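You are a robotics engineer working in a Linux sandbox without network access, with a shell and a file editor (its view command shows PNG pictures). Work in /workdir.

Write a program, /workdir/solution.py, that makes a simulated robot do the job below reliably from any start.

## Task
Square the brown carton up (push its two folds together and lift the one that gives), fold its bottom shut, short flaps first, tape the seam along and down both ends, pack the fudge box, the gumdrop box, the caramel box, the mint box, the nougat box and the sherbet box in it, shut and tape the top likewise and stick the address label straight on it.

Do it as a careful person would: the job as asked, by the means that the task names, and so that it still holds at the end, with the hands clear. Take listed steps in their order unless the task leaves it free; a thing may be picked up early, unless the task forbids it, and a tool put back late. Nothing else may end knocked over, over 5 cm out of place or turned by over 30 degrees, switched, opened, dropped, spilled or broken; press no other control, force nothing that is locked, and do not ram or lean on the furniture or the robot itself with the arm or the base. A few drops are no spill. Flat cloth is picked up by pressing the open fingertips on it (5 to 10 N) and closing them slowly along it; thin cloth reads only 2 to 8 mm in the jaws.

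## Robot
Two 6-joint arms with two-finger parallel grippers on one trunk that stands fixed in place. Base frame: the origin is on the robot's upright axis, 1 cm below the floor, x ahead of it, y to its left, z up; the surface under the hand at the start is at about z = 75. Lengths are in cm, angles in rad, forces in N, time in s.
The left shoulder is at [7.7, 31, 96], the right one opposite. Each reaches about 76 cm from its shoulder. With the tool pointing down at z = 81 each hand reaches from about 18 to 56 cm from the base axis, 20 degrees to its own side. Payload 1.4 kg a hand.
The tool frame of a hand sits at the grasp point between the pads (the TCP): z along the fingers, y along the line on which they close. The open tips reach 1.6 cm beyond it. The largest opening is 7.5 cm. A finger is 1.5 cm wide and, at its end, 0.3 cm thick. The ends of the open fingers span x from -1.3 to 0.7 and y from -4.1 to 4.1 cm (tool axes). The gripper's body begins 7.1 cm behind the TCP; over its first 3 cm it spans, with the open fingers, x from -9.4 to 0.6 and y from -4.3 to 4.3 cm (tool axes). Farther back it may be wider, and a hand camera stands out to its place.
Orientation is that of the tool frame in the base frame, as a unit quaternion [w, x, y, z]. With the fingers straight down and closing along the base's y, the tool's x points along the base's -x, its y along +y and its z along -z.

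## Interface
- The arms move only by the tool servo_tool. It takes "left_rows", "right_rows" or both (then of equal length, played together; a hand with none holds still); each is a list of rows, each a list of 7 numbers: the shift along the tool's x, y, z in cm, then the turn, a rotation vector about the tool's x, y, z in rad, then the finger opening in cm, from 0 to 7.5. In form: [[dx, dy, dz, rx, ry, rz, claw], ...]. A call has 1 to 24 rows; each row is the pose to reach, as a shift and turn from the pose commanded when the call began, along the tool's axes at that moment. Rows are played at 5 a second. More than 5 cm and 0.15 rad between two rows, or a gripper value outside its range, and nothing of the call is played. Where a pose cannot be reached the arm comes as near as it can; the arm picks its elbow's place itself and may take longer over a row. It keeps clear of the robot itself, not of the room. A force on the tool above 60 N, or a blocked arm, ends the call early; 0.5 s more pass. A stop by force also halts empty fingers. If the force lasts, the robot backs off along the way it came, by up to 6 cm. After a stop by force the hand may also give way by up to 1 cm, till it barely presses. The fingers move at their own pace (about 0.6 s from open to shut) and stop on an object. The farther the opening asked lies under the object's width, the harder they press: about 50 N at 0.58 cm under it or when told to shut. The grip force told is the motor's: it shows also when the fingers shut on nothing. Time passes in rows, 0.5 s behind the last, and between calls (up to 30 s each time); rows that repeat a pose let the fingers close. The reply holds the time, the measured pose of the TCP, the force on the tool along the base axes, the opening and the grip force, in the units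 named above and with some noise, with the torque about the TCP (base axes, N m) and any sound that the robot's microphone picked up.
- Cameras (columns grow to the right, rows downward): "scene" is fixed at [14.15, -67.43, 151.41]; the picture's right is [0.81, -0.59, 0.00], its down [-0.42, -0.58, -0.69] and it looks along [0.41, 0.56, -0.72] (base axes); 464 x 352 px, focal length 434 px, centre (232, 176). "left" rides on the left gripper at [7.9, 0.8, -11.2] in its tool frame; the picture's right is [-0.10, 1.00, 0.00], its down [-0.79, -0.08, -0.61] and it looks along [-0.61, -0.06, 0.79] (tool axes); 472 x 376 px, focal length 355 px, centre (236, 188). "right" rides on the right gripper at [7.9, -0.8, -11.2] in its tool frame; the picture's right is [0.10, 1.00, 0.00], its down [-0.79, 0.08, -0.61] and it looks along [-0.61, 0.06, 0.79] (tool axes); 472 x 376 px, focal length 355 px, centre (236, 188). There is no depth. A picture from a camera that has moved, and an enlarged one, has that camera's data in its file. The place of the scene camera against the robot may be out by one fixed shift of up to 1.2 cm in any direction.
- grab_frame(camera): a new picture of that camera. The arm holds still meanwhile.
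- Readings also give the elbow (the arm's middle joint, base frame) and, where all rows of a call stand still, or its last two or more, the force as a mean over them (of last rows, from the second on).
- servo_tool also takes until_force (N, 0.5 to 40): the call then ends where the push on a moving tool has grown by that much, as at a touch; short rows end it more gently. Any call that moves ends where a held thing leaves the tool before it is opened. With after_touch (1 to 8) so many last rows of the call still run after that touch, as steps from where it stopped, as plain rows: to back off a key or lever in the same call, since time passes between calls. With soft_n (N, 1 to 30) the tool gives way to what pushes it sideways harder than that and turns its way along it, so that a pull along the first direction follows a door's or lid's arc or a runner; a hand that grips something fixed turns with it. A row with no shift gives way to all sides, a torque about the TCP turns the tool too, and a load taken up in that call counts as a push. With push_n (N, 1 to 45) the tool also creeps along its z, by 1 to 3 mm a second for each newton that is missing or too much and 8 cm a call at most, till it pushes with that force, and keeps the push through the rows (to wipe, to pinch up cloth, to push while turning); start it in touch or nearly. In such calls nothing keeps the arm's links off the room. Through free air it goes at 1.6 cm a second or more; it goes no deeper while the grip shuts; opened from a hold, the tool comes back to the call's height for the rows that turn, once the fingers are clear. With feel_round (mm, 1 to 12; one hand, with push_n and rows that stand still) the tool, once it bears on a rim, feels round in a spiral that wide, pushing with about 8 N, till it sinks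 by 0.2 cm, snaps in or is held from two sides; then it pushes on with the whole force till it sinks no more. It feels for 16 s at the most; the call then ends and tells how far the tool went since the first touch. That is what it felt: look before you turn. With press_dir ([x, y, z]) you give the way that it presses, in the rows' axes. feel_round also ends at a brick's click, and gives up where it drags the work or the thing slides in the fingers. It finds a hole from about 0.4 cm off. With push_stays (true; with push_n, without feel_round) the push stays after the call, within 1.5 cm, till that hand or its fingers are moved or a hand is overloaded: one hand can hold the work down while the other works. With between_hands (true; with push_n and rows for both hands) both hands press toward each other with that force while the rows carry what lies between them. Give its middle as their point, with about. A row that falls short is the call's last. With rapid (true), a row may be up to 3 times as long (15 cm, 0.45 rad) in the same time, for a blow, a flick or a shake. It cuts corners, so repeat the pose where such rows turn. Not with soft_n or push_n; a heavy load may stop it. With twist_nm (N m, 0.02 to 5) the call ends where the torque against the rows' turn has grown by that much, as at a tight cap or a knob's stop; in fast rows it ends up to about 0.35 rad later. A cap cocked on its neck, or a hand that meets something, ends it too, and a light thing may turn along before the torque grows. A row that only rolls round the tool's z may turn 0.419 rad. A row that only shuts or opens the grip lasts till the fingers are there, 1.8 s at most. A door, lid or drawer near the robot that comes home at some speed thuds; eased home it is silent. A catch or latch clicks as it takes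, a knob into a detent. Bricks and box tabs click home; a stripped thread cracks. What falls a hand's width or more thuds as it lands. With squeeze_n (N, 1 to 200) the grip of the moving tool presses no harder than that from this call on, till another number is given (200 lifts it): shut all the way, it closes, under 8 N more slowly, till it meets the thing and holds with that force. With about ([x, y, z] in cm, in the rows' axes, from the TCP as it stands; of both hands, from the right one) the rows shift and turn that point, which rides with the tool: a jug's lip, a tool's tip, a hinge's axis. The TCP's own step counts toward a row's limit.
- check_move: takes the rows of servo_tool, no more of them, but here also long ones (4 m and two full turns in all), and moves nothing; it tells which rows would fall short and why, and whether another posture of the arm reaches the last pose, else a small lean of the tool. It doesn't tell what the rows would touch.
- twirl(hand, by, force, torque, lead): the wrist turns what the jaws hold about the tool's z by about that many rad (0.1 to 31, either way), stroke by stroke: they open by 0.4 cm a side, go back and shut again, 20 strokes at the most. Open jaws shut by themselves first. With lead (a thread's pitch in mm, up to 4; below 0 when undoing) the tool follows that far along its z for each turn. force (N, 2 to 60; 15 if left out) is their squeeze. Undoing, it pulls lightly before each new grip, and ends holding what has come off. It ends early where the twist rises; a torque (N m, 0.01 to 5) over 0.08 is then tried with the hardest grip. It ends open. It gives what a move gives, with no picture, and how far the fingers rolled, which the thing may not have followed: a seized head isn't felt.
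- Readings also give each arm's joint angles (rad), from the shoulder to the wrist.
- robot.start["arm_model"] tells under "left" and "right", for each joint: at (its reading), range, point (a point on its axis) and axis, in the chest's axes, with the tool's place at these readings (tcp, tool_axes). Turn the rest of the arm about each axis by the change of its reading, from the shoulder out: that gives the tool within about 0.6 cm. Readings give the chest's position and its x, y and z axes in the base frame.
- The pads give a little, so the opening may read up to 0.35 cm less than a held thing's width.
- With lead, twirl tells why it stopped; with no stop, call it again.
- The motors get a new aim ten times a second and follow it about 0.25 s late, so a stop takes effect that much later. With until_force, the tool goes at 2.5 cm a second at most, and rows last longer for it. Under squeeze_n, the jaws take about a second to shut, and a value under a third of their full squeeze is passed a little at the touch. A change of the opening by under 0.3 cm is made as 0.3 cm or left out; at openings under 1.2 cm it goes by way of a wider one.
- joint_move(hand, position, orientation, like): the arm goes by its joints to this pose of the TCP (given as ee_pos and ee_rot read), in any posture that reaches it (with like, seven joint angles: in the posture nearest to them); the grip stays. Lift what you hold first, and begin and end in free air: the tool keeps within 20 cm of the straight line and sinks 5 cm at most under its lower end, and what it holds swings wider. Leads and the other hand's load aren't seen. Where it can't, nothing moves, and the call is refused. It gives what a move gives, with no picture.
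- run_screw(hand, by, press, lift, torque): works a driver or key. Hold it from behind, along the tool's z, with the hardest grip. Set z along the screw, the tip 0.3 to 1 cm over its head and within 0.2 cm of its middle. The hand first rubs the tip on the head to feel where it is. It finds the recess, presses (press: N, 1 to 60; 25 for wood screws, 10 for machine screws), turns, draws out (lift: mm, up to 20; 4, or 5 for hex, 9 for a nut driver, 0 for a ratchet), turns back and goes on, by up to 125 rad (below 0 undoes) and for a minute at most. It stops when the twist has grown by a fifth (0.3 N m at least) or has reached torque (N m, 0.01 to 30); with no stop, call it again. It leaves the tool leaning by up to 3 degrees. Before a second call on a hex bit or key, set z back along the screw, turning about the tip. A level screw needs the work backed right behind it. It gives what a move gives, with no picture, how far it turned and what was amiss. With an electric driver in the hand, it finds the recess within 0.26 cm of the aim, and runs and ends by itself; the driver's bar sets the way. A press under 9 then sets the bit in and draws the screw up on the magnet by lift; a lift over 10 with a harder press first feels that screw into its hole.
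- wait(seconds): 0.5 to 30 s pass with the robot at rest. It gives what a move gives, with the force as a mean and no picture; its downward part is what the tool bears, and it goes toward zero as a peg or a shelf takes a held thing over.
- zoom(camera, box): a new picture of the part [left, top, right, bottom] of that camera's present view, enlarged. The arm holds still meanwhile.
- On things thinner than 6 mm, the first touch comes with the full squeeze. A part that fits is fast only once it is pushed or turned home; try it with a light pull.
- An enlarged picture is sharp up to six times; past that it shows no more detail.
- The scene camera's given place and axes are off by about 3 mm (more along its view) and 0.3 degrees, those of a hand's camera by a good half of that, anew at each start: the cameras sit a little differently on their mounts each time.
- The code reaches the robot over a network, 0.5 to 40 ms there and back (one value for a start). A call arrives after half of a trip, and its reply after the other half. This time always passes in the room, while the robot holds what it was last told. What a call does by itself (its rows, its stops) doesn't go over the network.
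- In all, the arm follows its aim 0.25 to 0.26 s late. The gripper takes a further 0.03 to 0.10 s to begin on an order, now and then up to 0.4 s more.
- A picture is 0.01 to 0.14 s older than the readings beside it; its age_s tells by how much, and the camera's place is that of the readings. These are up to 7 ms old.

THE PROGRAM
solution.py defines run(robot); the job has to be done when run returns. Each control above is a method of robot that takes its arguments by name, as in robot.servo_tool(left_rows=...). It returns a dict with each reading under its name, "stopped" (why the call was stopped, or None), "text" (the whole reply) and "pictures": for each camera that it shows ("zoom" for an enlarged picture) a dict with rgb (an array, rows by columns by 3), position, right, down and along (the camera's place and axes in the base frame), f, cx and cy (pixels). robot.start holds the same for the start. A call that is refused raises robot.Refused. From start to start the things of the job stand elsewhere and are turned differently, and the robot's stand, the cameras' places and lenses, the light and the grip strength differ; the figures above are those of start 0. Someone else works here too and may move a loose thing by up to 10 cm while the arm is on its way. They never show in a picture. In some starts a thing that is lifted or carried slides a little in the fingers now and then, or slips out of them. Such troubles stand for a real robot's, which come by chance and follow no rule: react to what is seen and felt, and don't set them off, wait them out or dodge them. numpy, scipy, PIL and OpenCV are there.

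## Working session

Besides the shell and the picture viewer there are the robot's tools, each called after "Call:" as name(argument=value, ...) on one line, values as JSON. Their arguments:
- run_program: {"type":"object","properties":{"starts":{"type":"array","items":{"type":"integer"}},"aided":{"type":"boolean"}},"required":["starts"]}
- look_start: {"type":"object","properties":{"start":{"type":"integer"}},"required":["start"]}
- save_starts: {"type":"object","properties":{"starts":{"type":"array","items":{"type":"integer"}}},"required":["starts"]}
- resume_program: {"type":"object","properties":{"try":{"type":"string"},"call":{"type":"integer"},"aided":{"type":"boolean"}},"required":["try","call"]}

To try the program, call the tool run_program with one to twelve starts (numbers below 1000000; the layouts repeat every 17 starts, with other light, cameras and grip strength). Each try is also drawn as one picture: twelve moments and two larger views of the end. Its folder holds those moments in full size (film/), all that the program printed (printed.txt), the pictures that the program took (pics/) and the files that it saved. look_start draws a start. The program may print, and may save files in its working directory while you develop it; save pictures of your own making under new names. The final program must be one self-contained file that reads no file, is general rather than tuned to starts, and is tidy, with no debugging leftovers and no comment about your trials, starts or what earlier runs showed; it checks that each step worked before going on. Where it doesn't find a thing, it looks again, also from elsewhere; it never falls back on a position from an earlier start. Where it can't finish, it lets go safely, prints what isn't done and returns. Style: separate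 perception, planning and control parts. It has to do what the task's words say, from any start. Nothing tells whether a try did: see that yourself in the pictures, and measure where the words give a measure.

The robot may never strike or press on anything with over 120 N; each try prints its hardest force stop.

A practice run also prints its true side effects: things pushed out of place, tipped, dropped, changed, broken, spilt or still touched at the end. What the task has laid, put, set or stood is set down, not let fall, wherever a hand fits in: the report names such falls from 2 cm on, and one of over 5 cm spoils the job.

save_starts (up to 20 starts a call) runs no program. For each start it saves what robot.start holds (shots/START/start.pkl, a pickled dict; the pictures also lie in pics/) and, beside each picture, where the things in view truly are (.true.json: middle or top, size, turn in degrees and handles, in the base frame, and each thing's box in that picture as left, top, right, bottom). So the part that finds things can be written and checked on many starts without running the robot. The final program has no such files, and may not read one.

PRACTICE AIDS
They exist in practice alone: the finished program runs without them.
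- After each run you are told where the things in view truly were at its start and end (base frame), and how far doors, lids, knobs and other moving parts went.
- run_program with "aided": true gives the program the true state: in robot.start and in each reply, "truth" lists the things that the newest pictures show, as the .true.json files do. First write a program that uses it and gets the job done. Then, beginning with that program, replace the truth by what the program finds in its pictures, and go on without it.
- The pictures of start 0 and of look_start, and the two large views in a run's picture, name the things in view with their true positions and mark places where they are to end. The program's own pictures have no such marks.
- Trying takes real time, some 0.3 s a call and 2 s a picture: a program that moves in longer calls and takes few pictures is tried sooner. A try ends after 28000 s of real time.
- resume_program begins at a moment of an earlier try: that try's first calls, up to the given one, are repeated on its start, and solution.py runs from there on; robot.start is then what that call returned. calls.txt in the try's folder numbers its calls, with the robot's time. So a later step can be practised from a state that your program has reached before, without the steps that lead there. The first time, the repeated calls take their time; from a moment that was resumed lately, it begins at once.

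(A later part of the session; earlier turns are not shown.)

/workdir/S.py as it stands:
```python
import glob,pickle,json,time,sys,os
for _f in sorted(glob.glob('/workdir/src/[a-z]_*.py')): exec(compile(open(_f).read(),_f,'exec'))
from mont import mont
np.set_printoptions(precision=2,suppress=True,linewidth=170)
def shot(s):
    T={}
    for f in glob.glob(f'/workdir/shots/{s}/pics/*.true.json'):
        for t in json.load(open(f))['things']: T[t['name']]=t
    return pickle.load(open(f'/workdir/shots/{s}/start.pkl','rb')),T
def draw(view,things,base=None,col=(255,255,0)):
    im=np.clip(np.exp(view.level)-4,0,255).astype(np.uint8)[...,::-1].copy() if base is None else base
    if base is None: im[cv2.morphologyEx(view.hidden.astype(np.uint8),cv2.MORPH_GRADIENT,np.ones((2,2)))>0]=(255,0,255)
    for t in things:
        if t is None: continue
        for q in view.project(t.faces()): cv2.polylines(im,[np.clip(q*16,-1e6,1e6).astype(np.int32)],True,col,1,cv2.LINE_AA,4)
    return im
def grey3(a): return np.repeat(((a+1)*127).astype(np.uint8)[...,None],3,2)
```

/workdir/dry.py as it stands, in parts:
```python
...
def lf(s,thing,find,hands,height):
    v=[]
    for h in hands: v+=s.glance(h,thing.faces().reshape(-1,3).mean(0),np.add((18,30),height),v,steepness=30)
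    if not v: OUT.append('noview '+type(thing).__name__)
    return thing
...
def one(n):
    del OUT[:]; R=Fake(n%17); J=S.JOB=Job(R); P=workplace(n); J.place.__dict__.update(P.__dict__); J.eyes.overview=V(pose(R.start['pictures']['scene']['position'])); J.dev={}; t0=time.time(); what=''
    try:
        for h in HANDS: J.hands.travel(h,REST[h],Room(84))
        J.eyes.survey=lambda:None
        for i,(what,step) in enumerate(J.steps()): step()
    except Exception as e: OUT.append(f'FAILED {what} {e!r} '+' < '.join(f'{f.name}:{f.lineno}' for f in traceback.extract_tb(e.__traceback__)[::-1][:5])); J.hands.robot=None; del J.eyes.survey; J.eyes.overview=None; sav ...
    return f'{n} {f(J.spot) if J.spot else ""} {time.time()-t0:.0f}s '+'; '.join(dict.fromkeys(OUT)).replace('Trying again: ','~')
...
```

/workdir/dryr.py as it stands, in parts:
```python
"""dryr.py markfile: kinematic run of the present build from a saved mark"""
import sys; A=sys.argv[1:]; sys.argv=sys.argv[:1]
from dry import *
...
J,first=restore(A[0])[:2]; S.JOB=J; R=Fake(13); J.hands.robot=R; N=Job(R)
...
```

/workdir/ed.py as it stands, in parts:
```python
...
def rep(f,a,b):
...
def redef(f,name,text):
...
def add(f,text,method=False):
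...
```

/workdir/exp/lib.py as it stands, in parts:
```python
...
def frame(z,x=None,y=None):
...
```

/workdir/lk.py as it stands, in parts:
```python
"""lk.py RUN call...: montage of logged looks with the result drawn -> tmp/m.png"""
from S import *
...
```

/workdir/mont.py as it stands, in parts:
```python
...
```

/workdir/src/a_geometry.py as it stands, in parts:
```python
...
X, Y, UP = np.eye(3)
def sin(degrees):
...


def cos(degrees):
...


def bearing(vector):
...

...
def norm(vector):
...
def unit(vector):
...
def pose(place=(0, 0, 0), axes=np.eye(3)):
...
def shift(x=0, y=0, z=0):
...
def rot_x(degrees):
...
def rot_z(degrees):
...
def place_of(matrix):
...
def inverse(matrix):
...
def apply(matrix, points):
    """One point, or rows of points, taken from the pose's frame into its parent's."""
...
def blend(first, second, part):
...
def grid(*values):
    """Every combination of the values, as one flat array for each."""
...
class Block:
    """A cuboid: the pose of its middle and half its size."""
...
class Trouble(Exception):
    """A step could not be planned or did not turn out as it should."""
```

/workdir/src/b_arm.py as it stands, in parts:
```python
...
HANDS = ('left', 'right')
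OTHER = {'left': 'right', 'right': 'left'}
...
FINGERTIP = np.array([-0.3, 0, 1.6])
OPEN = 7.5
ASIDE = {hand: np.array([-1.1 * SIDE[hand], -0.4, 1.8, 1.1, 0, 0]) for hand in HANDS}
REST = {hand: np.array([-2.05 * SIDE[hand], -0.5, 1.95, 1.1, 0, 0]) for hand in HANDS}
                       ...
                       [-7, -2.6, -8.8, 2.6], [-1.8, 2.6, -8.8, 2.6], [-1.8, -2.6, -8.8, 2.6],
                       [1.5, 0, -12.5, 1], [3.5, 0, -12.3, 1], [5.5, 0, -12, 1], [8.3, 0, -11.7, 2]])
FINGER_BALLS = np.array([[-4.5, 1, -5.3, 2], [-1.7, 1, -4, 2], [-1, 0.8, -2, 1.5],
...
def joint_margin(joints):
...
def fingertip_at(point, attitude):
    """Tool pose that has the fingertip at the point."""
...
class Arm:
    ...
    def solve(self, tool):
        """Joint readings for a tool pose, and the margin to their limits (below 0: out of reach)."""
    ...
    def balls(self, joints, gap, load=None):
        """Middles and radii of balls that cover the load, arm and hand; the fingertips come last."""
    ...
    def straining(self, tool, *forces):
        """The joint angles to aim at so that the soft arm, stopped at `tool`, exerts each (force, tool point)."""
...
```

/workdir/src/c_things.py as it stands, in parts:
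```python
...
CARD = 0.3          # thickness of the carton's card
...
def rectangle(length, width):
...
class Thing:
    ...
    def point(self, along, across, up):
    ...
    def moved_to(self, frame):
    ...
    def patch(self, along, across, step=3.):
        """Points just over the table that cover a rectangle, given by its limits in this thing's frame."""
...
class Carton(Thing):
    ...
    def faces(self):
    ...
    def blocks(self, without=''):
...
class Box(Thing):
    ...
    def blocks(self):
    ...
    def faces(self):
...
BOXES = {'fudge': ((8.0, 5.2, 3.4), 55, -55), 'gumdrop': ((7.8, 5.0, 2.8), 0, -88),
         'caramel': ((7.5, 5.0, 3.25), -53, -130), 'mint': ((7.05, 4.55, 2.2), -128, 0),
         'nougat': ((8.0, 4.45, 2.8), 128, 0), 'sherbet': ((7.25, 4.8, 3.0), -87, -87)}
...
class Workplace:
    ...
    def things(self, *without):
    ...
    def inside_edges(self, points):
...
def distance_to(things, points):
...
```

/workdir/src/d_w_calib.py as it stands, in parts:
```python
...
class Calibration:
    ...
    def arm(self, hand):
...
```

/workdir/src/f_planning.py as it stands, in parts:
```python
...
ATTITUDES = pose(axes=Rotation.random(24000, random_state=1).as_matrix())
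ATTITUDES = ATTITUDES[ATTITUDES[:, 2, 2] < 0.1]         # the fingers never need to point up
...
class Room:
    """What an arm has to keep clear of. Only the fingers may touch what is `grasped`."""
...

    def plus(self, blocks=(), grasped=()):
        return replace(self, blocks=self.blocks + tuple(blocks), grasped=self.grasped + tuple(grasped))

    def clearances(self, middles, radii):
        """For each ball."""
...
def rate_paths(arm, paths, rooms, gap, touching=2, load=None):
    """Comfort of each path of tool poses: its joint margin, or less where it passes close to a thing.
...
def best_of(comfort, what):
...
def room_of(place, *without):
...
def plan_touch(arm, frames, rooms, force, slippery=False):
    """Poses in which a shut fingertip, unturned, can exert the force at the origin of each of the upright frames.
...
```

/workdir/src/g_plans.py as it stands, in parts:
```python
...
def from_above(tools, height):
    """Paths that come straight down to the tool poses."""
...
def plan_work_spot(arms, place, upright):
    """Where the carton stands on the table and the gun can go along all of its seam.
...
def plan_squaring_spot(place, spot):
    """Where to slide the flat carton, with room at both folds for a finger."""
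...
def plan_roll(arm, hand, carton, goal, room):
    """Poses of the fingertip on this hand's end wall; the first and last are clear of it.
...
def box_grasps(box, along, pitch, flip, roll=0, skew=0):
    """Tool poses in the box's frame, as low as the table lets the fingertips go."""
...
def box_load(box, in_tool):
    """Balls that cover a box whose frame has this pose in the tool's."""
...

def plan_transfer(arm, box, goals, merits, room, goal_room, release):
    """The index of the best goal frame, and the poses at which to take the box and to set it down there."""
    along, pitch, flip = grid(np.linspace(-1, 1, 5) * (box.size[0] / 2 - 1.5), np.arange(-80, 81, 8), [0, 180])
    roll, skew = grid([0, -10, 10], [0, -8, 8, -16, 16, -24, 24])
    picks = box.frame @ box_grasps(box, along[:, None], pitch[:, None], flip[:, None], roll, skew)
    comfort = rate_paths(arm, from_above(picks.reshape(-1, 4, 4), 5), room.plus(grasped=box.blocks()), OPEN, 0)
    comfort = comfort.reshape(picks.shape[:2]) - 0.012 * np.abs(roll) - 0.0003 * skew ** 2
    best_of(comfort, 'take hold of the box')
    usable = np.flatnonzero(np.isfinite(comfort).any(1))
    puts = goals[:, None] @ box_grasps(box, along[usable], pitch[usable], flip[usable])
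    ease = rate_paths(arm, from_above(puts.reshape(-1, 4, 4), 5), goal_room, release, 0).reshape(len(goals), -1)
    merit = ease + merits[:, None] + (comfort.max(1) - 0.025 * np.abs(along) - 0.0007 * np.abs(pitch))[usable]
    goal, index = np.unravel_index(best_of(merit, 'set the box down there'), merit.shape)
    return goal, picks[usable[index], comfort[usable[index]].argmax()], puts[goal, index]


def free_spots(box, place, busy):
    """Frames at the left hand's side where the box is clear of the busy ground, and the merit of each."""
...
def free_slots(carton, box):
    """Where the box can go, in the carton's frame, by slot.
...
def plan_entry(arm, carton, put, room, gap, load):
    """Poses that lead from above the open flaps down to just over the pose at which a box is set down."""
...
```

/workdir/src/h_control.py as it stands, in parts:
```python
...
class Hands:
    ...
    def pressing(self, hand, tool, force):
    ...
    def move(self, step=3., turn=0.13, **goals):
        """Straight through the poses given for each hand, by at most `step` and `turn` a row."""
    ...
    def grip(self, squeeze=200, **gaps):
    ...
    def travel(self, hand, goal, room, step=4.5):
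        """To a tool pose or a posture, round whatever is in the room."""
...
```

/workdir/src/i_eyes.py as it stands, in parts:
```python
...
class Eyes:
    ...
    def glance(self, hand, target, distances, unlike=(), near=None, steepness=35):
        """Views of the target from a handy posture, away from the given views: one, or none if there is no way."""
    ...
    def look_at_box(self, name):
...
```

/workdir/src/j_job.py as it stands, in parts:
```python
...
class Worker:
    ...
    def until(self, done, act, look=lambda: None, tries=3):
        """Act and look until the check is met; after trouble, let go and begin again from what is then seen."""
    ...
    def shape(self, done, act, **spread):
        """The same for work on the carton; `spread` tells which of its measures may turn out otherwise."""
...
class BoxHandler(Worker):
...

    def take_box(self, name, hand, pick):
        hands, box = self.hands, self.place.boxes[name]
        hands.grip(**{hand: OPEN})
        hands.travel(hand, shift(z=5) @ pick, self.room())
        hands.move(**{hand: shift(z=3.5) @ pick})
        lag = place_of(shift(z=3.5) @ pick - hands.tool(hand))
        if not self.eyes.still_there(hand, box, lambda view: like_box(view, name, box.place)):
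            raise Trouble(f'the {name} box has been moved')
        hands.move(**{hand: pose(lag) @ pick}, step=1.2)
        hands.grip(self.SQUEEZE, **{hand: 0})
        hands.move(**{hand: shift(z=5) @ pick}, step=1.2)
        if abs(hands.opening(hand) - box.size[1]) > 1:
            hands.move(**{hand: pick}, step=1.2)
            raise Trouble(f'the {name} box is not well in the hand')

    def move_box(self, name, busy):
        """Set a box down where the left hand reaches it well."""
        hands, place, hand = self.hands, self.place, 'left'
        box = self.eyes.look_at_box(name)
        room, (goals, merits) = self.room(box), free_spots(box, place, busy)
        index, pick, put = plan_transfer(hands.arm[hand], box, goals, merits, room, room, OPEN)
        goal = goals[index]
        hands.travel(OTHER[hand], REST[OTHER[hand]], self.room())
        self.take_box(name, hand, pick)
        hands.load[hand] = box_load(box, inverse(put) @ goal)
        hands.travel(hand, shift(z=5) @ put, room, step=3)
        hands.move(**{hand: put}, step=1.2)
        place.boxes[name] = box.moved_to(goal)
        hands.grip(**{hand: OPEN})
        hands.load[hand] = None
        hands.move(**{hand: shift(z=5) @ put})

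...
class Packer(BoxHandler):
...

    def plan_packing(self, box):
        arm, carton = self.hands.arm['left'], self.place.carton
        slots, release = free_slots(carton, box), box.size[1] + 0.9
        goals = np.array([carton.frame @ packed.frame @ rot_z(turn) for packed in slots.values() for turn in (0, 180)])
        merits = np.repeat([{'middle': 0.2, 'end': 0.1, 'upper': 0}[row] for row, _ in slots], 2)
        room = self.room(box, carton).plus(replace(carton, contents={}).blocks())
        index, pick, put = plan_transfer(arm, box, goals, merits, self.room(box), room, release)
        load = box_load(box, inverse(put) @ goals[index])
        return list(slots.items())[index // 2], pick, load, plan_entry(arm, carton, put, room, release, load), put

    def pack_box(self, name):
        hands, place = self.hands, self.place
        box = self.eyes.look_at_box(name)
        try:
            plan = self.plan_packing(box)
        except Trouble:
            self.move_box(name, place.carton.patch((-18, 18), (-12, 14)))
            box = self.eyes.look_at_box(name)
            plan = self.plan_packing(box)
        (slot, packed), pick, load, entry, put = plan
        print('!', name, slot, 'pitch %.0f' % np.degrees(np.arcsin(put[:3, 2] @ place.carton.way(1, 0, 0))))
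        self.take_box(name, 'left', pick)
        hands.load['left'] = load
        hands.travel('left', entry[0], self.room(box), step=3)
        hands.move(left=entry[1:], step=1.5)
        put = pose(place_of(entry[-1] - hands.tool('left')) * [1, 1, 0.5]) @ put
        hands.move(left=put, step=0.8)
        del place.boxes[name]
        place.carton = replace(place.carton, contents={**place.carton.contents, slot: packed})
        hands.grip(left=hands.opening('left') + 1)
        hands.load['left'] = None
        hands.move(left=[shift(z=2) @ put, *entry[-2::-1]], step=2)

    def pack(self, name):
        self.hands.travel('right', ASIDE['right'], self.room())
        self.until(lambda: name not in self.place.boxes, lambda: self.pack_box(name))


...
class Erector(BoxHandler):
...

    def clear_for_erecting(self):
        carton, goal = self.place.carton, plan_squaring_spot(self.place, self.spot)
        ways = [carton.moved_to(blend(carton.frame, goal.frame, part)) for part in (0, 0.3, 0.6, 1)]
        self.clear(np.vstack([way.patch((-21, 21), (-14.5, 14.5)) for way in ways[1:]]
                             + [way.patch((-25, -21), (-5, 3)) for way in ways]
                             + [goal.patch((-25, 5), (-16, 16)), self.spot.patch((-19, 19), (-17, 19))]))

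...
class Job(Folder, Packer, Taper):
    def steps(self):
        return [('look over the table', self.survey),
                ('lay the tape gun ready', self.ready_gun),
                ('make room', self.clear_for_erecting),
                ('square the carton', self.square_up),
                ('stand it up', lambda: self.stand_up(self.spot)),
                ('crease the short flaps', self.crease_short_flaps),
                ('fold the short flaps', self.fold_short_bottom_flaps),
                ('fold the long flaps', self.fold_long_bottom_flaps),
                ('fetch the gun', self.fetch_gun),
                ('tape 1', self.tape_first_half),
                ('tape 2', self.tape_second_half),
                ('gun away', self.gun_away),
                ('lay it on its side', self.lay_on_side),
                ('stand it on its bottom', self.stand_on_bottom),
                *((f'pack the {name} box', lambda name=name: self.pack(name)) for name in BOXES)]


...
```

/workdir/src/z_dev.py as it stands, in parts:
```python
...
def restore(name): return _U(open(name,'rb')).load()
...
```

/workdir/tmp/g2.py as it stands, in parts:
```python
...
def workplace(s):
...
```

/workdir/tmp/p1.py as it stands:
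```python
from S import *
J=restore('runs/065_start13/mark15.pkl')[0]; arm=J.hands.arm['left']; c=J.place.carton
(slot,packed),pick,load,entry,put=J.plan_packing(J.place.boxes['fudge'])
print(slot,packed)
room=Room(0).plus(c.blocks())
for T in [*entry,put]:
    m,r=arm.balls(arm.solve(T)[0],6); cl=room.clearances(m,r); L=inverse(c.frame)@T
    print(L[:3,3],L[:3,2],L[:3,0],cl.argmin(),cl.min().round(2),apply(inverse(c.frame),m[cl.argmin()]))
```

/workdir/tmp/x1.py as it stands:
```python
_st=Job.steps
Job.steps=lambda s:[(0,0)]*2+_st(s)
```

```bash
cd /workdir; export PYTHONPATH=$PYTHONPATH:. OMP_NUM_THREADS=1 OPENBLAS_NUM_THREADS=1; cat > tmp/e1.py <<'EOF'
from ed import *
rep('b_',"[1.5, 0, -12.5, 1], [3.5, 0, -12.3, 1], [5.5, 0, -12, 1], [8.3, 0, -11.7, 2]])","*([out, 0, -12.2, 1.4] for out in (0.5, 2, 3.5, 5, 6.5)), [8.3, 0, -11.7, 2.2]])")
rep('f_',"""    def plus(self, blocks=(), grasped=()):
        return replace(self, blocks=self.blocks + tuple(blocks), grasped=self.grasped + tuple(grasped))
""","""    def plus(self, blocks=(), grasped=(), spare=0.):
        grown = tuple(Block(block.frame, block.half + spare) for block in blocks)
        return replace(self, blocks=self.blocks + grown, grasped=self.grasped + tuple(grasped))
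""")
rep('j_',"""        room = self.room(box, carton).plus(replace(carton, contents={}).blocks())
        index, pick, put = plan_transfer(arm, box, goals, merits, self.room(box), room, release)
""","""        room = self.room_round(box)
        index, pick, put = plan_transfer(arm, box, goals, merits, room, release)
""")
rep('j_',"""        room, (goals, merits) = self.room(box), free_spots(box, place, busy)
        index, pick, put = plan_transfer(hands.arm[hand], box, goals, merits, room, room, OPEN)
""","""        room, (goals, merits) = self.room_round(box), free_spots(box, place, busy)
        index, pick, put = plan_transfer(hands.arm[hand], box, goals, merits, room, OPEN)
""")
rep('j_',"""    def take_box(self, name, hand, pick):""","""    def room_round(self, box):
        \"\"\"The light carton gets a wide berth, as a mere brush would shift it or bend a flap.\"\"\"
        carton = self.place.carton
        return self.room(box, carton).plus(replace(carton, contents={}).blocks(), spare=0 if carton.lying else 1.1)

    def take_box(self, name, hand, pick):""")
rep('g_',"room, goal_room, release):","room, release):")
rep('g_',"goal_room, release, 0)","room, release, 0)")
rep('j_',"""        self.hands.travel('right', ASIDE['right'], self.room())
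        self.until(lambda: name not""","""        self.hands.travel('right', REST['right'], self.room())
        self.until(lambda: name not""")
EOF
python3 tmp/e1.py; ./build tmp/x1.py; python3 tmp/p1.py; time python3 dryr.py runs/065_start13/mark15.pkl
```

```text
Traceback (most recent call last):
  File "/workdir/tmp/p1.py", line 3, in <module>
    (slot,packed),pick,load,entry,put=J.plan_packing(J.place.boxes['fudge'])
                                      ~~~~~~~~~~~~~~^^^^^^^^^^^^^^^^^^^^^^^^
  File "/workdir/src/j_job.py", line 143, in plan_packing
    index, pick, put = plan_transfer(arm, box, goals, merits, room, release)
                       ~~~~~~~~~~~~~^^^^^^^^^^^^^^^^^^^^^^^^^^^^^^^^^^^^^^^^
  File "/workdir/src/g_plans.py", line 216, in plan_transfer
    goal, index = np.unravel_index(best_of(merit, 'set the box down there'), merit.shape)
                                   ~~~~~~~^^^^^^^^^^^^^^^^^^^^^^^^^^^^^^^^^
  File "/workdir/src/f_planning.py", line 56, in best_of
    raise Trouble(f'no way to {what}')
S.Trouble: no way to set the box down there
Traceback (most recent call last):
  File "/workdir/src/j_job.py", line 151, in pack_box
    plan = self.plan_packing(box)
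  File "/workdir/src/j_job.py", line 143, in plan_packing
    index, pick, put = plan_transfer(arm, box, goals, merits, room, release)
                       ~~~~~~~~~~~~~^^^^^^^^^^^^^^^^^^^^^^^^^^^^^^^^^^^^^^^^
  File "/workdir/src/g_plans.py", line 216, in plan_transfer
    goal, index = np.unravel_index(best_of(merit, 'set the box down there'), merit.shape)
                                   ~~~~~~~^^^^^^^^^^^^^^^^^^^^^^^^^^^^^^^^^
  File "/workdir/src/f_planning.py", line 56, in best_of
    raise Trouble(f'no way to {what}')
S.Trouble: no way to set the box down there

During handling of the above exception, another exception occurred:

Traceback (most recent call last):
  File "/workdir/dryr.py", line 9, in <module>
    t0=time.time(); step(); print(what,f'{time.time()-t0:.0f}s',*OUT,end=' | '); del OUT[:]
                    ~~~~^^
  File "/workdir/src/j_job.py", line 547, in <lambda>
    *((f'pack the {name} box', lambda name=name: self.pack(name)) for name in BOXES)]
                                                 ~~~~~~~~~^^^^^^
  File "/workdir/src/j_job.py", line 172, in pack
    self.until(lambda: name not in self.place.boxes, lambda: self.pack_box(name))
    ~~~~~~~~~~^^^^^^^^^^^^^^^^^^^^^^^^^^^^^^^^^^^^^^^^^^^^^^^^^^^^^^^^^^^^^^^^^^^
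  File "/workdir/src/j_job.py", line 42, in until
    raise trouble or Trouble('it did not work in several tries')
  File "/workdir/src/j_job.py", line 35, in until
    act()
    ~~~^^
  File "/workdir/src/j_job.py", line 172, in <lambda>
    self.until(lambda: name not in self.place.boxes, lambda: self.pack_box(name))
                                                             ~~~~~~~~~~~~~^^^^^^
  File "/workdir/src/j_job.py", line 155, in pack_box
    plan = self.plan_packing(box)
  File "/workdir/src/j_job.py", line 143, in plan_packing
    index, pick, put = plan_transfer(arm, box, goals, merits, room, release)
                       ~~~~~~~~~~~~~^^^^^^^^^^^^^^^^^^^^^^^^^^^^^^^^^^^^^^^^
  File "/workdir/src/g_plans.py", line 216, in plan_transfer
    goal, index = np.unravel_index(best_of(merit, 'set the box down there'), merit.shape)
                                   ~~~~~~~^^^^^^^^^^^^^^^^^^^^^^^^^^^^^^^^^
  File "/workdir/src/f_planning.py", line 56, in best_of
    raise Trouble(f'no way to {what}')
S.Trouble: no way to set the box down there

real	0m1.484s
user	0m1.409s
sys	0m0.072s
```

```bash
cd /workdir; export PYTHONPATH=$PYTHONPATH:. OMP_NUM_THREADS=1 OPENBLAS_NUM_THREADS=1; cat > tmp/e1.py <<'EOF'
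from ed import *
rep('g_',"merits, room, release):","merits, room, goal_room, release):")
rep('g_',"5), room, release, 0)","5), goal_room, release, 0)")
rep('j_',"goals, merits, room, OPEN)","goals, merits, room, room, OPEN)")
rep('j_',"""        return self.room(box, carton).plus(replace(carton, contents={}).blocks(), spare=0 if carton.lying else 1.1)""",
"""        return self.room(box, carton).plus(carton.blocks(), spare=0 if carton.lying else 1.8)""")
redef('j_','plan_packing','''
    def plan_packing(self, box):
        """The hand leans toward the middle, as the open fingers are wider than the box."""
        arm, carton = self.hands.arm['left'], self.place.carton
        slots, release, panels = free_slots(carton, box), box.size[1] + 0.8, carton.blocks()[:8]
        goals = np.array([carton.frame @ packed.frame @ shift(z=0.3) @ rot_x(7 * side) @ rot_z(turn)
                          for (_, side), packed in slots.items() for turn in (0, 180)])
        merits = np.repeat([{'middle': 0.2, 'end': 0.1, 'upper': 0}[row] for row, _ in slots], 2)
        room = self.room(box, carton).plus(panels[::2], spare=0.2).plus(panels[1::2], spare=1.4)
        index, pick, put = plan_transfer(arm, box, goals, merits, self.room_round(box), room, release)
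        load = box_load(box, inverse(put) @ goals[index])
        return list(slots.items())[index // 2], pick, load, plan_entry(arm, carton, put, room, release, load), put
''')
EOF
python3 tmp/e1.py; ./build tmp/x1.py; python3 tmp/p1.py 2>&1 | tail -8; time python3 dryr.py runs/065_start13/mark15.pkl 2>&1 | tail -3
```

```text
('end', -1) Box(x=np.float64(7.215819550512869), y=np.float64(-3.048681123397359), table=0.6, yaw=0, scale=np.float64(0.9610312013066766), shape=(8.0, 5.2, 3.4))
[ 4.22 -1.64 23.34] [ 0.64 -0.09 -0.76] [-0.77 -0.08 -0.64] 32 4.9 [ 5.09 -4.99 23.18]
[ 4.85 -1.88 19.11] [ 0.64 -0.09 -0.76] [-0.77 -0.08 -0.64] 30 2.49 [ 5.04 -5.28 20.08]
[ 5.49 -2.11 14.87] [ 0.64 -0.09 -0.76] [-0.77 -0.08 -0.64] 26 1.04 [ 4.22 -5.57 19.49]
[ 6.13 -2.34 10.64] [ 0.64 -0.09 -0.76] [-0.77 -0.08 -0.64] 26 0.74 [ 4.86 -5.81 15.25]
[ 6.77 -2.58  6.4 ] [ 0.64 -0.09 -0.76] [-0.77 -0.08 -0.64] 26 0.5 [ 5.5  -6.04 11.02]
[ 7.22 -2.74  3.41] [ 0.64 -0.09 -0.76] [-0.77 -0.08 -0.64] 26 0.34 [ 5.95 -6.2   8.03]
  File "/workdir/src/f_planning.py", line 56, in best_of
    raise Trouble(f'no way to {what}')
S.Trouble: no way to take hold of the box
real	0m1.882s
user	0m1.755s
sys	0m0.129s
```

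```bash
cd /workdir; export PYTHONPATH=$PYTHONPATH:. OMP_NUM_THREADS=1 OPENBLAS_NUM_THREADS=1
cat > tmp/p2.py <<'EOF'
from tmp.g2 import *
import cv2
from multiprocessing import Pool
def one(s):
    P=workplace(s); sp,pk=(plan_work_spot(ARMS,P,u) for u in (False,True)); q=plan_squaring_spot(P,sp)
    K=3.2; img=np.full((int(75*K),int(125*K),3),255,np.uint8); px=lambda p:np.int32(np.c_[(65-np.reshape(p,(-1,3))[:,1])*K,(90-np.reshape(p,(-1,3))[:,0])*K])
    def R(t,a,b,col,w=1): cv2.polylines(img,[px(apply(t.frame,rectangle(a,b)))],True,col,w)
    for e in P.edges+[P.board]: cv2.polylines(img,[px(e.point(0,np.array([-90,90]),0))],False,(0,0,0),1)
    R(P.carton,41,27,(0,100,200)); R(q,41,27,(200,200,200)); R(sp,24,17,(200,100,0)); R(pk,24,17,(200,0,200)); R(P.label,12,12,(0,0,0))
    for n,b in P.boxes.items():
        ok=''
        for h,room in (('left',room_of(P,b)),('right',room_of(P,b)),('left',room_of(P,b,P.carton).plus(pk.blocks(),spare=1.8))):
            try: plan_transfer(ARMS[h],b,b.frame[None],np.zeros(1),room,Room(0),OPEN); ok+='1'
            except Trouble as t: ok+='0' if 'hold' in str(t) else '1'
        R(b,*b.size[:2],(0,160,0) if ok[2]=='1' else (200,120,0) if ok[0]=='1' else (0,160,255) if ok[1]=='1' else (0,0,255),2); cv2.putText(img,n[0],tuple(px(b.place)[0]+[-4,4]),0,.4,(0,0,0))
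    cv2.putText(img,str(s),(5,20),0,.6,(0,0,0)); cv2.rectangle(img,(0,0),img.shape[1::-1],(0,0,0))
    return img
I=Pool(2).map(one,range(17)); I+=[I[0]*0]*3
cv2.imwrite('tmp/m.png',np.vstack([np.hstack(I[i:i+4]) for i in range(0,20,4)]))
EOF
python3 tmp/p2.py
```

```text
(no output)
```

View /workdir/tmp/m.png

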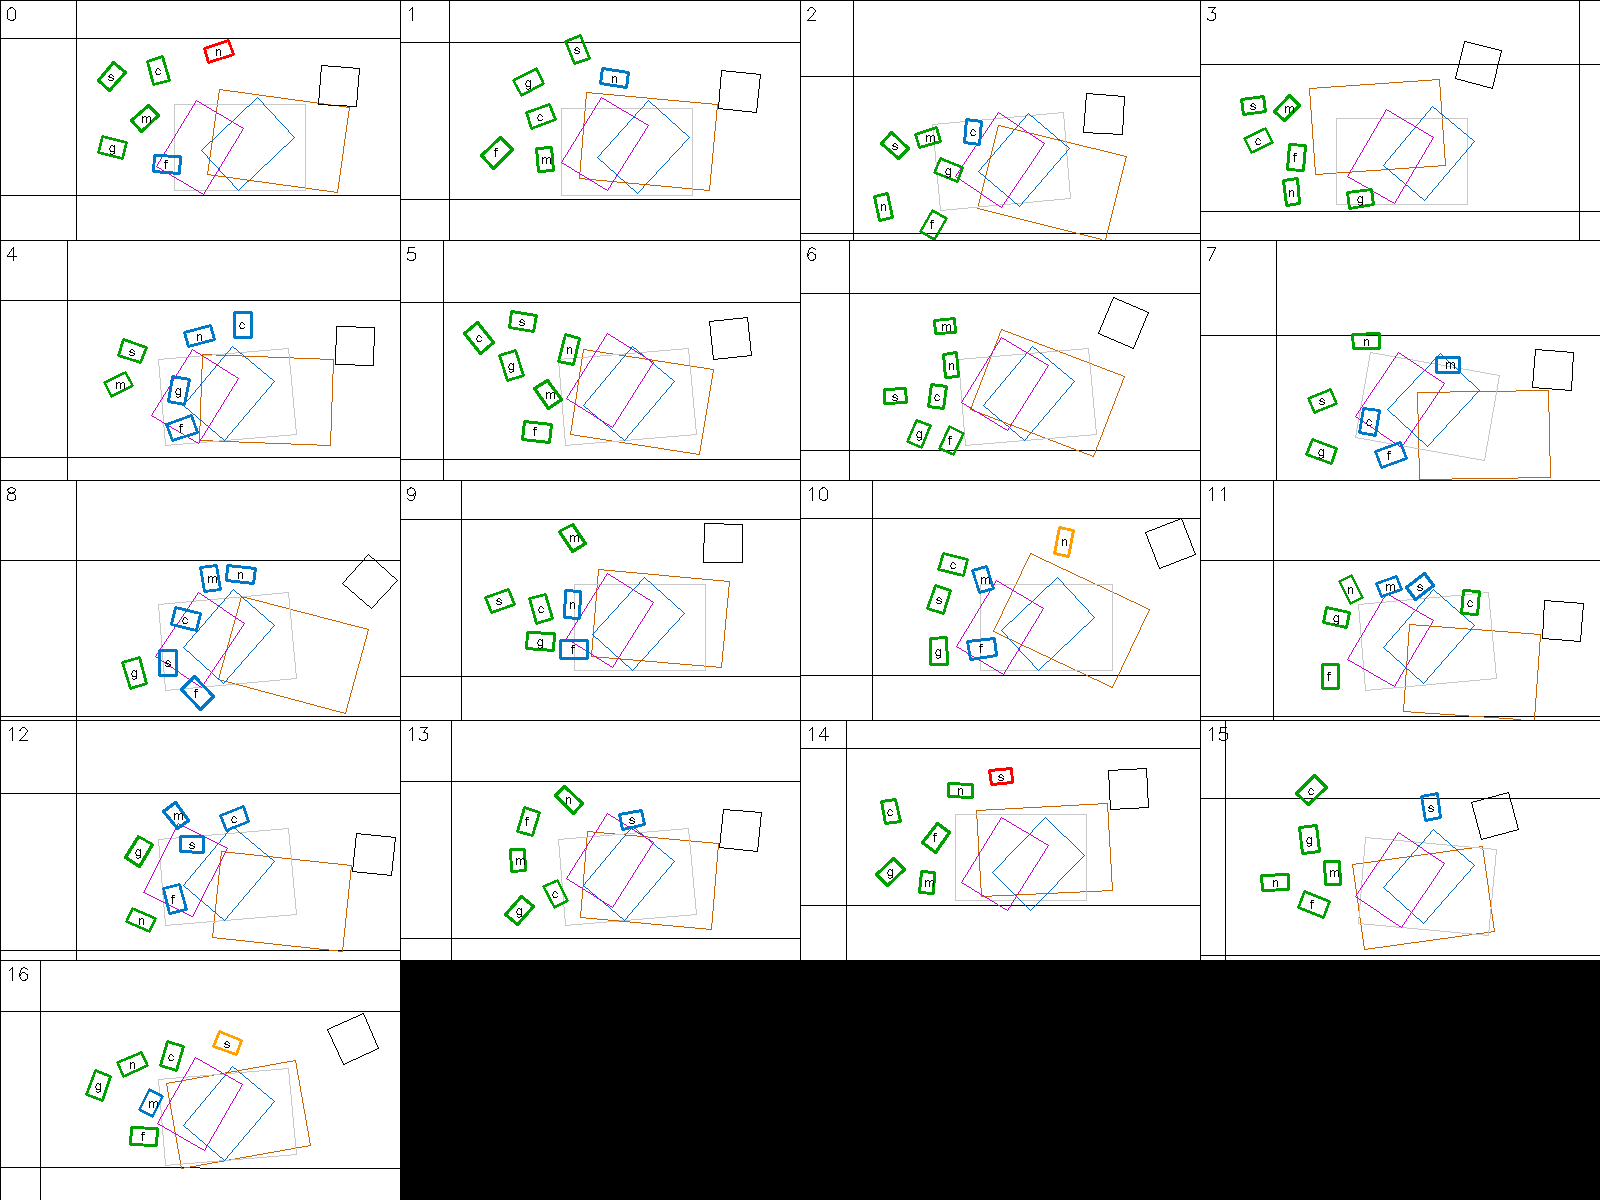

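```bash
cd /workdir; export PYTHONPATH=$PYTHONPATH:. OMP_NUM_THREADS=1 OPENBLAS_NUM_THREADS=1; cat > tmp/e1.py <<'EOF'
from ed import *
rep('a_','''    """A step could not be planned or did not turn out as it should."""
''','''    """A step did not turn out as it should."""


class NoWay(Trouble):
    """A step could not be planned."""
''')
rep('f_',"raise Trouble(f'no way to {what}')","raise NoWay(f'there is no way to {what}')")
redef('g_','plan_transfer','''
def rate_picks(arm, box, room):
    """The grasps that can be had: their values, the pose that gets each, and its comfort.

    The hand may come a little askew, as the closing fingers turn the box straight.
    """
    along, pitch, flip = grid(np.linspace(-1, 1, 5) * (box.size[0] / 2 - 1.7), np.arange(-80, 81, 8), [0, 180])
    roll, skew = grid([0, -10, 10], [0, -8, 8, -16, 16, -24, 24])
    picks = box.frame @ box_grasps(box, along[:, None], pitch[:, None], flip[:, None], roll, skew)
    comfort = rate_paths(arm, from_above(picks.reshape(-1, 4, 4), 5), room.plus(grasped=box.blocks()), OPEN, 0)
    comfort = comfort.reshape(picks.shape[:2]) - 0.012 * np.abs(roll) - 0.0003 * skew ** 2
    usable = np.flatnonzero(np.isfinite(comfort).any(1))
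    return (np.array([along, pitch, flip])[:, usable], picks[usable, comfort[usable].argmax(1)],
            (comfort.max(1) - 0.025 * np.abs(along) - 0.001 * np.abs(pitch))[usable])


def plan_transfer(arm, box, goals, merits, room, goal_room, release):
    """The index of the best goal frame, and the poses at which to take the box and to set it down there."""
    grasps, picks, comfort = rate_picks(arm, box, room)
    puts = goals[:, None] @ box_grasps(box, *grasps)
    ease = rate_paths(arm, from_above(puts.reshape(-1, 4, 4), 5), goal_room, release, 0).reshape(puts.shape[:2])
    goal, grasp = np.unravel_index(best_of(ease + merits[:, None] + comfort, 'move the box'), ease.shape)
    return goal, picks[grasp], puts[goal, grasp]
''')
redef('g_','free_spots','''
def busy_ground(*areas):
    """Points that cover the areas, each given as a carton and limits in its frame."""
    return np.vstack([carton.patch(along, across) for carton, along, across in areas])


def free_spots(box, place, busy):
    """Frames at the left hand's side where the box is clear of the busy ground, and the merit of each."""
    x, y, turn = grid(np.arange(20, 62, 2), np.arange(8, 66, 2), np.arange(-180, 180, 22.5))
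    boxes = replace(box, x=x, y=y, table=place.table, yaw=bearing([x - 6, y - 30]) + turn)
    space = distance_to(place.things(box), boxes.patch((-4, 4), (-4, 4), 4)).min(1)
    apart = cdist(boxes.place, busy).min(1) - 4.5
    merit = 0.08 * np.minimum(space, 2.5) + 0.02 * np.minimum(apart, 4) - 0.004 * np.abs(np.hypot(x - 6, y - 30) - 36)
    merit[(space < 0.7) | (apart < 0) | (place.inside_edges(boxes.place) < 6)] = -np.inf
    best = np.concatenate([np.flatnonzero(turn == value)[np.argsort(-merit[turn == value])[:40:2]] for value in set(turn)])
    return boxes.frame[best], (merit - 0.3 * sin(turn) ** 2)[best]


def handover_spots(box, carton):
    """Frames on the flat carton where the left hand can take the box over, and the merit of each."""
    along, across, turn = grid([-15, -10, -5], [-5, 0, 5], np.arange(-180, 180, 22.5))
    x, y, top = carton.point(along, across, 3 * CARD).T
    boxes = replace(box, x=x, y=y, table=top, yaw=bearing([x - 6, y - 30]) + turn)
    return boxes.frame, -0.3 * sin(turn) ** 2 - 0.01 * np.hypot(x - 6, y - 30)


def plan_drag(arm, box, place):
    """Where to draw a box that is too far away, and the poses of the fingertip on its top."""
    heading, far = grid(np.arange(-60, 61, 10), [5, 7, 9])
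    toward = bearing([6 - box.x, 30 - box.y]) + heading
    goals = replace(box, x=box.x + far * cos(toward), y=box.y + far * sin(toward))
    space = distance_to(place.things(box), goals.patch((-4, 4), (-3, 3))).min(1)
    goal = box.moved_to(goals.frame[np.argmax(far * cos(heading) + 4 * np.minimum(space, 3))])
    frames = [pose(stop.point(0, 0, box.size[2] + up)) for stop, up in ((box, 4), (box, 0), (goal, 0), (goal, 4))]
    return goal, plan_touch(arm, frames, room_of(place, box), -6 * UP)
''')
redef('j_','move_box','''
    def move_box(self, name, hand, goals, merits):
        hands, place, box = self.hands, self.place, self.place.boxes[name]
        room = self.room_round(box)
        index, pick, put = plan_transfer(hands.arm[hand], box, goals, merits, room, room, OPEN)
        self.take_box(name, hand, pick)
        hands.load[hand] = box_load(box, inverse(put) @ goals[index])
        hands.travel(hand, shift(z=5) @ put, self.room(box), step=3)
        hands.move(**{hand: put}, step=1.2)
        place.boxes[name] = replace(box.moved_to(goals[index]), table=goals[index][2, 3])
        print('!', name, hand[0], '(%.0f,%.0f)' % tuple(goals[index][:2, 3]))
        hands.grip(**{hand: OPEN})
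        hands.load[hand] = None
        hands.move(**{hand: shift(z=5) @ put})

    def drag_box(self, name, hand):
        hands, box = self.hands, self.place.boxes[name]
        goal, (hover, first, last, clear) = plan_drag(hands.arm[hand], box, self.place)
        print('! drag', name, hand[0])
        hands.travel(OTHER[hand], REST[OTHER[hand]], self.room())
        hands.grip(**{hand: 0})
        hands.travel(hand, hover, self.room())
        pull = 3 * unit(goal.place - box.place)
        hands.move(**{hand: [first, hands.pressing(hand, first, -6 * UP), hands.pressing(hand, last, pull - 6 * UP)]}, step=0.8)
        self.place.boxes[name] = goal
        hands.move(**{hand: [last, clear]}, step=1.2)

    def fetch_box(self, name, busy):
        """Bring a box to where the left hand reaches it well or, failing that, a stage nearer."""
        place, box = self.place, self.eyes.look_at_box(name)
        with contextlib.suppress(NoWay):
            return self.move_box(name, 'left', *free_spots(box, place, busy))
        if place.carton.lying:
            with contextlib.suppress(NoWay):
                return self.move_box(name, 'right', *handover_spots(box, place.carton))
        with contextlib.suppress(NoWay):
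            return self.drag_box(name, 'left')
        return self.drag_box(name, 'right')

    def lies_well(self, name, busy):
        box = self.place.boxes[name]
        room = self.room(box, self.place.carton).plus(self.packing_spot.blocks(), spare=3.5)
        (_, pitch, _), _, comfort = rate_picks(self.hands.arm['left'], box, room)
        return distance_to([box], busy).min() > 0 and box.table < self.place.table + CARD and (comfort[np.abs(pitch) < 50] > 0.05).any()
''')
redef('j_','clear','''
    def gather_boxes(self):
        """Take the boxes off the ground that the carton will need, and bring them within the left hand's reach."""
        place, goal = self.place, plan_squaring_spot(self.place, self.spot)
        ways = [place.carton.moved_to(blend(place.carton.frame, goal.frame, part)) for part in (0, 0.3, 0.6, 1)]
        busy = busy_ground(*((way, (-21, 21), (-14.5, 14.5)) for way in ways[1:]), *((way, (-25, -21), (-5, 3)) for way in ways),
                           (goal, (-25, 5), (-16, 16)), (self.spot, (-19, 19), (-24, 19)), self.packing_area())
        for name in sorted(BOXES, key=lambda name: norm(place.boxes[name].place - place_of(self.hands.arm['left'].base))):
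            self.until(lambda: self.lies_well(name, busy), lambda: self.fetch_box(name, busy), tries=6)

    def packing_area(self):
        return self.packing_spot, (-22, 20), (-22, 12.5)
''')
redef('j_','clear_for_erecting','')
rep('j_',"self.clear_for_erecting","self.gather_boxes")
rep('j_',"""        hands.grip(**{hand: OPEN})
        hands.travel(hand, shift(z=5) @ pick, self.room())""","""        hands.travel(OTHER[hand], REST[OTHER[hand]], self.room())
        hands.grip(**{hand: OPEN})
        hands.travel(hand, shift(z=5) @ pick, self.room())""")
rep('j_',"""        try:
            plan = self.plan_packing(box)
        except Trouble:
            self.move_box(name, place.carton.patch((-18, 18), (-12, 14)))
            box = self.eyes.look_at_box(name)
            plan = self.plan_packing(box)
        (slot, packed), pick, load, entry, put = plan
""","""        try:
            (slot, packed), pick, load, entry, put = self.plan_packing(box)
        except NoWay:
            self.fetch_box(name, busy_ground(self.packing_area()))
            return
""")
rep('j_',"lambda: self.pack_box(name))","lambda: self.pack_box(name), tries=6)")
rep('j_',"print('!', name, slot, 'pitch %.0f' %","print('!', name[0], slot[0][0], 'p%.0f' %")
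rep('/workdir/dry.py',"np.add((18,30),height),v,steepness=30)","np.add((18,30),height),v,steepness=30) or s.glance(h,thing.faces().reshape(-1,3).mean(0),np.add((28,45),height),v,steepness=30)")
EOF
python3 tmp/e1.py; ./build tmp/x1.py; time python3 dry.py 2>&1 | cut -c1-420
```

```text
0 (45,-12,-46) 6s ! fudge l (54,32); ! drag nougat l; ! nougat l (36,34); FAILED lay it on its side NoWay('there is no way to put a fingertip there') best_of:56 < plan_touch:165 < plan_roll:189 < lay_on_side:373 < one:34
1 (44,-11,-42) 7s ! mint l (50,42); ! caramel l (54,30); ! nougat l (34,42); ! sherbet l (42,24); FAILED lay it on its side NoWay('there is no way to put a fingertip there') best_of:56 < plan_touch:165 < plan_roll:189 < lay_on_side:373 < one:34
2 (40,-5,-41) 4s ! fudge l (32,32); ! gumdrop l (38,42); ! mint l (54,42); ! caramel l (60,34); FAILED stand it up Trouble("a goal is out of the left arm's reach") travel:115 < stand_up:359 < <lambda>:564 < one:34
3 (42,-6,-40) 12s ! gumdrop l (34,52); ! fudge l (32,64); ! f e p40; ! g e p40; ! c u p40; ! m u p40; ! nougat l (42,30); FAILED pack the nougat box Trouble('it did not work in several tries') until:42 < pack:206 < <lambda>:574 < one:34
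4 (42,-6,-40) 8s ! fudge l (36,36); ! gumdrop l (52,36); ! sherbet l (60,26); ! nougat l (60,16); ! caramel r (41,-3); ! caramel r (36,-3); FAILED make room Trouble('it did not work in several tries') until:42 < gather_boxes:162 < one:34
5 (42,-6,-40) 8s ! fudge l (40,42); ! mint l (38,30); ! nougat l (30,38); FAILED lay it on its side NoWay('there is no way to put a fingertip there') best_of:56 < plan_touch:165 < plan_roll:189 < lay_on_side:373 < one:34
6 (42,-6,-40) 6s ! fudge l (32,42); ! caramel l (50,30); ! nougat l (50,40); FAILED lay it on its side NoWay('there is no way to put a fingertip there') best_of:56 < plan_touch:165 < plan_roll:189 < lay_on_side:373 < one:34
7 (40,-8,-43) 11s ! fudge l (48,34); ! caramel l (52,24); ! nougat l (60,34); ! mint l (32,34); ! f e p32; ! g e p24; ! c u p32; ! m u p40; ! nougat l (48,34); FAILED pack the nougat box Trouble('it did not work in several tries') until:42 < pack:206 < <lambda>:574 < one:34
8 (41,-6,-41) 5s ! gumdrop l (42,30); ! fudge l (30,34); ! sherbet l (54,30); ! caramel l (60,20); ! mint l (60,10); FAILED make room Trouble('it did not work in several tries') until:42 < gather_boxes:162 < one:34
9 (45,-10,-42) 7s ! gumdrop l (42,30); ! fudge l (36,38); ! nougat l (60,24); ! mint l (60,38); FAILED lay it on its side NoWay('there is no way to put a fingertip there') best_of:56 < plan_touch:165 < plan_roll:189 < lay_on_side:373 < one:34
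10 (45,-12,-46) 8s ! gumdrop l (42,30); ! fudge l (52,36); ! mint l (60,28); ! caramel l (36,36); ! nougat r (48,-4); FAILED make room Trouble('it did not work in several tries') until:42 < gather_boxes:162 < one:34
11 (41,-6,-41) 5s ! fudge l (34,34); ! gumdrop l (46,30); ! nougat l (56,34); ! mint l (60,24); ! sherbet l (60,14); FAILED make room Trouble('it did not work in several tries') until:42 < gather_boxes:162 < one:34
12 (42,-6,-40) 10s ! nougat l (42,32); ! fudge l (54,32); ! gumdrop l (32,34); ! sherbet l (60,22); ! mint l (48,24); ! caramel r (30,-8); FAILED make room Trouble('it did not work in several tries') until:42 < gather_boxes:162 < one:34
13 (42,-6,-40) 7s ! caramel l (40,42); ! nougat l (52,38); ! sherbet l (60,14); FAILED lay it on its side NoWay('there is no way to put a fingertip there') best_of:56 < plan_touch:165 < plan_roll:189 < lay_on_side:373 < one:34
14 (45,-10,-44) 6s ! fudge l (50,44); ! nougat l (52,34); ! drag sherbet l; ! sherbet l (58,26); FAILED lay it on its side NoWay('there is no way to put a fingertip there') best_of:56 < plan_touch:165 < plan_roll:189 < lay_on_side:373 < one:34
15 (41,-6,-41) 12s ! sherbet l (48,48); ! f e p32; ! g e p40; ! c u p48; ! m u p32; ! nougat l (42,30); FAILED pack the nougat box Trouble('it did not work in several tries') until:42 < pack:206 < <lambda>:574 < one:34
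16 (42,-6,-40) 7s ! fudge l (40,42); ! mint l (40,30); ! caramel l (50,46); ! sherbet r (39,5); noview Box; ! sherbet l (60,40); FAILED lay it on its side NoWay('there is no way to put a fingertip there') best_of:56 < plan_touch:165 < plan_roll:189 < lay_on_side:373 < one:34
real	1m4.785s
user	1m58.706s
sys	0m7.823s
```

```bash
cd /workdir; export PYTHONPATH=$PYTHONPATH:. OMP_NUM_THREADS=1 OPENBLAS_NUM_THREADS=1; cat > tmp/p3.py <<'EOF'
from tmp.g2 import *
import S
def pt(arm, frames, rooms, force, slippery=False):
    sides, _, facing = (unit(force) @ ATTITUDES[:, :3, :3]).T
    usable = (facing > 0.4) & (sides < 0.05)
    paths = np.array(frames) @ fingertip_at(np.zeros(3), ATTITUDES[usable])[:, None]
    j,m=arm.solve(paths); ok=np.array([np.isfinite(rate_paths(arm,paths[:,i:i+1],rooms[i],0,4)) for i in range(len(frames))])
    print((m>0).sum(0),ok.sum(1),'reach all',(m>0).all(1).sum(),'all',ok.all(0).sum())
    for k in np.flatnonzero((m>0).all(1))[:0]: pass
    I=np.flatnonzero((m>0).all(1)); C=np.array([rooms[i].clearances(*arm.balls(j[I,i],0))[:,:-4] for i in range(len(frames))]); w=C.min((0,2))
    for k in np.argsort(-w)[:4]: print('   cl %.2f'%w[k],np.unravel_index(C[:,k].argmin(),C[:,k].shape),'m %.2f'%m[I[k]].min(),m[I[k]].argmin(),'f %.2f s %.2f'%(facing[usable][I[k]],sides[usable][I[k]]),j[I[k],m[I[k]].argmin()], joint_margin(arm.straining(paths[I[k]], (frames[0][:3, :3] @ force, FINGERTIP))).min().round(2))
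S.plan_touch=pt
np.set_printoptions(legacy='1.25')
for n in (13,0):
    J=restore(f'tmp/dry/fail{n}.pkl'); c=J.place.carton; goal=replace(J.packing_spot.moved_to(blend(J.spot.frame, J.packing_spot.frame, 0.5)), lying=True)
    for h in HANDS[1:]: print(n,h,end=' '); plan_roll(ARMS[h],h,c,goal,J.room(c))
EOF
python3 tmp/p3.py
```

```text
13 right [112 141 124  74  83  83  96  99 109  74] [105 103  92  53  63  62  64  62  54  61] reach all 3 all 1
   cl -0.08 (3, 28) m 0.03 9 f 0.58 s -0.00 [ 0.06  1.41  0.47  1.29 -1.08  1.92] -0.11
   cl -0.76 (2, 27) m 0.06 3 f 0.42 s -0.06 [-0.37  0.61  1.69  1.34 -1.18 -2.  ] -0.02
   cl -1.03 (8, 25) m 0.01 3 f 0.40 s -0.30 [-0.34  0.49  1.78  1.2  -1.08 -2.05] 0.05
0 right [ 79 112  98  55  70  75  93  97 115  76] [79 84 73 36 51 55 60 60 60 63] reach all 1 all 0
   cl -0.76 (8, 27) m 0.05 3 f 0.42 s -0.06 [-0.41  0.56  1.69  1.4  -1.17 -2.01] -0.08
```

```bash
cd /workdir; export PYTHONPATH=$PYTHONPATH:. OMP_NUM_THREADS=1 OPENBLAS_NUM_THREADS=1; sed -i 's/sides, _, facing/sides, bk, facing/; s/(sides < 0.05)/(sides < 0.05+0.5*np.abs(bk))/' tmp/p3.py; python3 tmp/p3.py; grep -n "EDGE\|def layout" -A3 tmp/g1.py | head -20; ls runs | tail -40 | tr '\n' ' '; ls runs/*/mark0.pkl | tr '\n' ' '
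```

```text
13 right [174 221 200 115 126 132 146 146 146  99] [163 180 168  94 106 111 114 109  91  86] reach all 11 all 9
   cl -0.02 (5, 28) m 0.05 3 f 0.54 s 0.27 [-0.41  0.91  1.48  1.48 -1.    0.71] -0.07
   cl -0.08 (3, 28) m 0.03 9 f 0.58 s -0.00 [ 0.06  1.41  0.47  1.29 -1.08  1.92] -0.11
   cl -0.10 (5, 28) m 0.05 9 f 0.54 s 0.18 [ 0.07  1.37  0.51  1.23 -1.02  1.79] -0.04
   cl -0.20 (5, 28) m 0.12 8 f 0.52 s 0.16 [ 0.1   1.09  1.14  0.69 -1.09  1.94] -0.0
0 right [121 174 154  84 102 117 139 143 153 102] [121 146 129  65  83  97 106 106  98  89] reach all 9 all 8
   cl -0.02 (1, 28) m 0.01 3 f 0.54 s 0.27 [-0.46  0.86  1.5   1.52 -1.    0.71] -0.11
   cl -0.10 (3, 28) m 0.07 3 f 0.54 s 0.18 [-0.44  0.76  1.53  1.46 -0.88  1.01] -0.08
   cl -0.20 (3, 28) m 0.09 3 f 0.52 s 0.16 [-0.46  0.78  1.57  1.44 -0.96  0.94] -0.04
   cl -0.33 (4, 28) m 0.09 8 f 0.47 s 0.24 [ 0.06  0.98  1.33  0.47 -1.09  1.97] 0.04
2:def layout(s):
3-    T={}
4-    for k in (s,s+17,s+34):
5-        if os.path.exists(f'shots/{k}'): T.update(shot(k)[1])
034_start13 035_start13 036_start13 037_start13 038_start13 039_start5 040_start13 041_start13 043_start0 043_start11 043_start12 043_start3 044_start11 044_start14 044_start19 044_start25 044_start27 044_start33 045_start13 046_start13 047_start13 048_start13 049_start13 050_start13 051_start13 052_start13 053_start13 054_start13 055_start13 056_start13 057_start13 058_start13 059_start13 060_start13 061_start13 062_start13 063_start13 064_start13 065_start13 066_start13 runs/045_start13/mark0.pkl runs/053_start13/mark0.pkl 
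```

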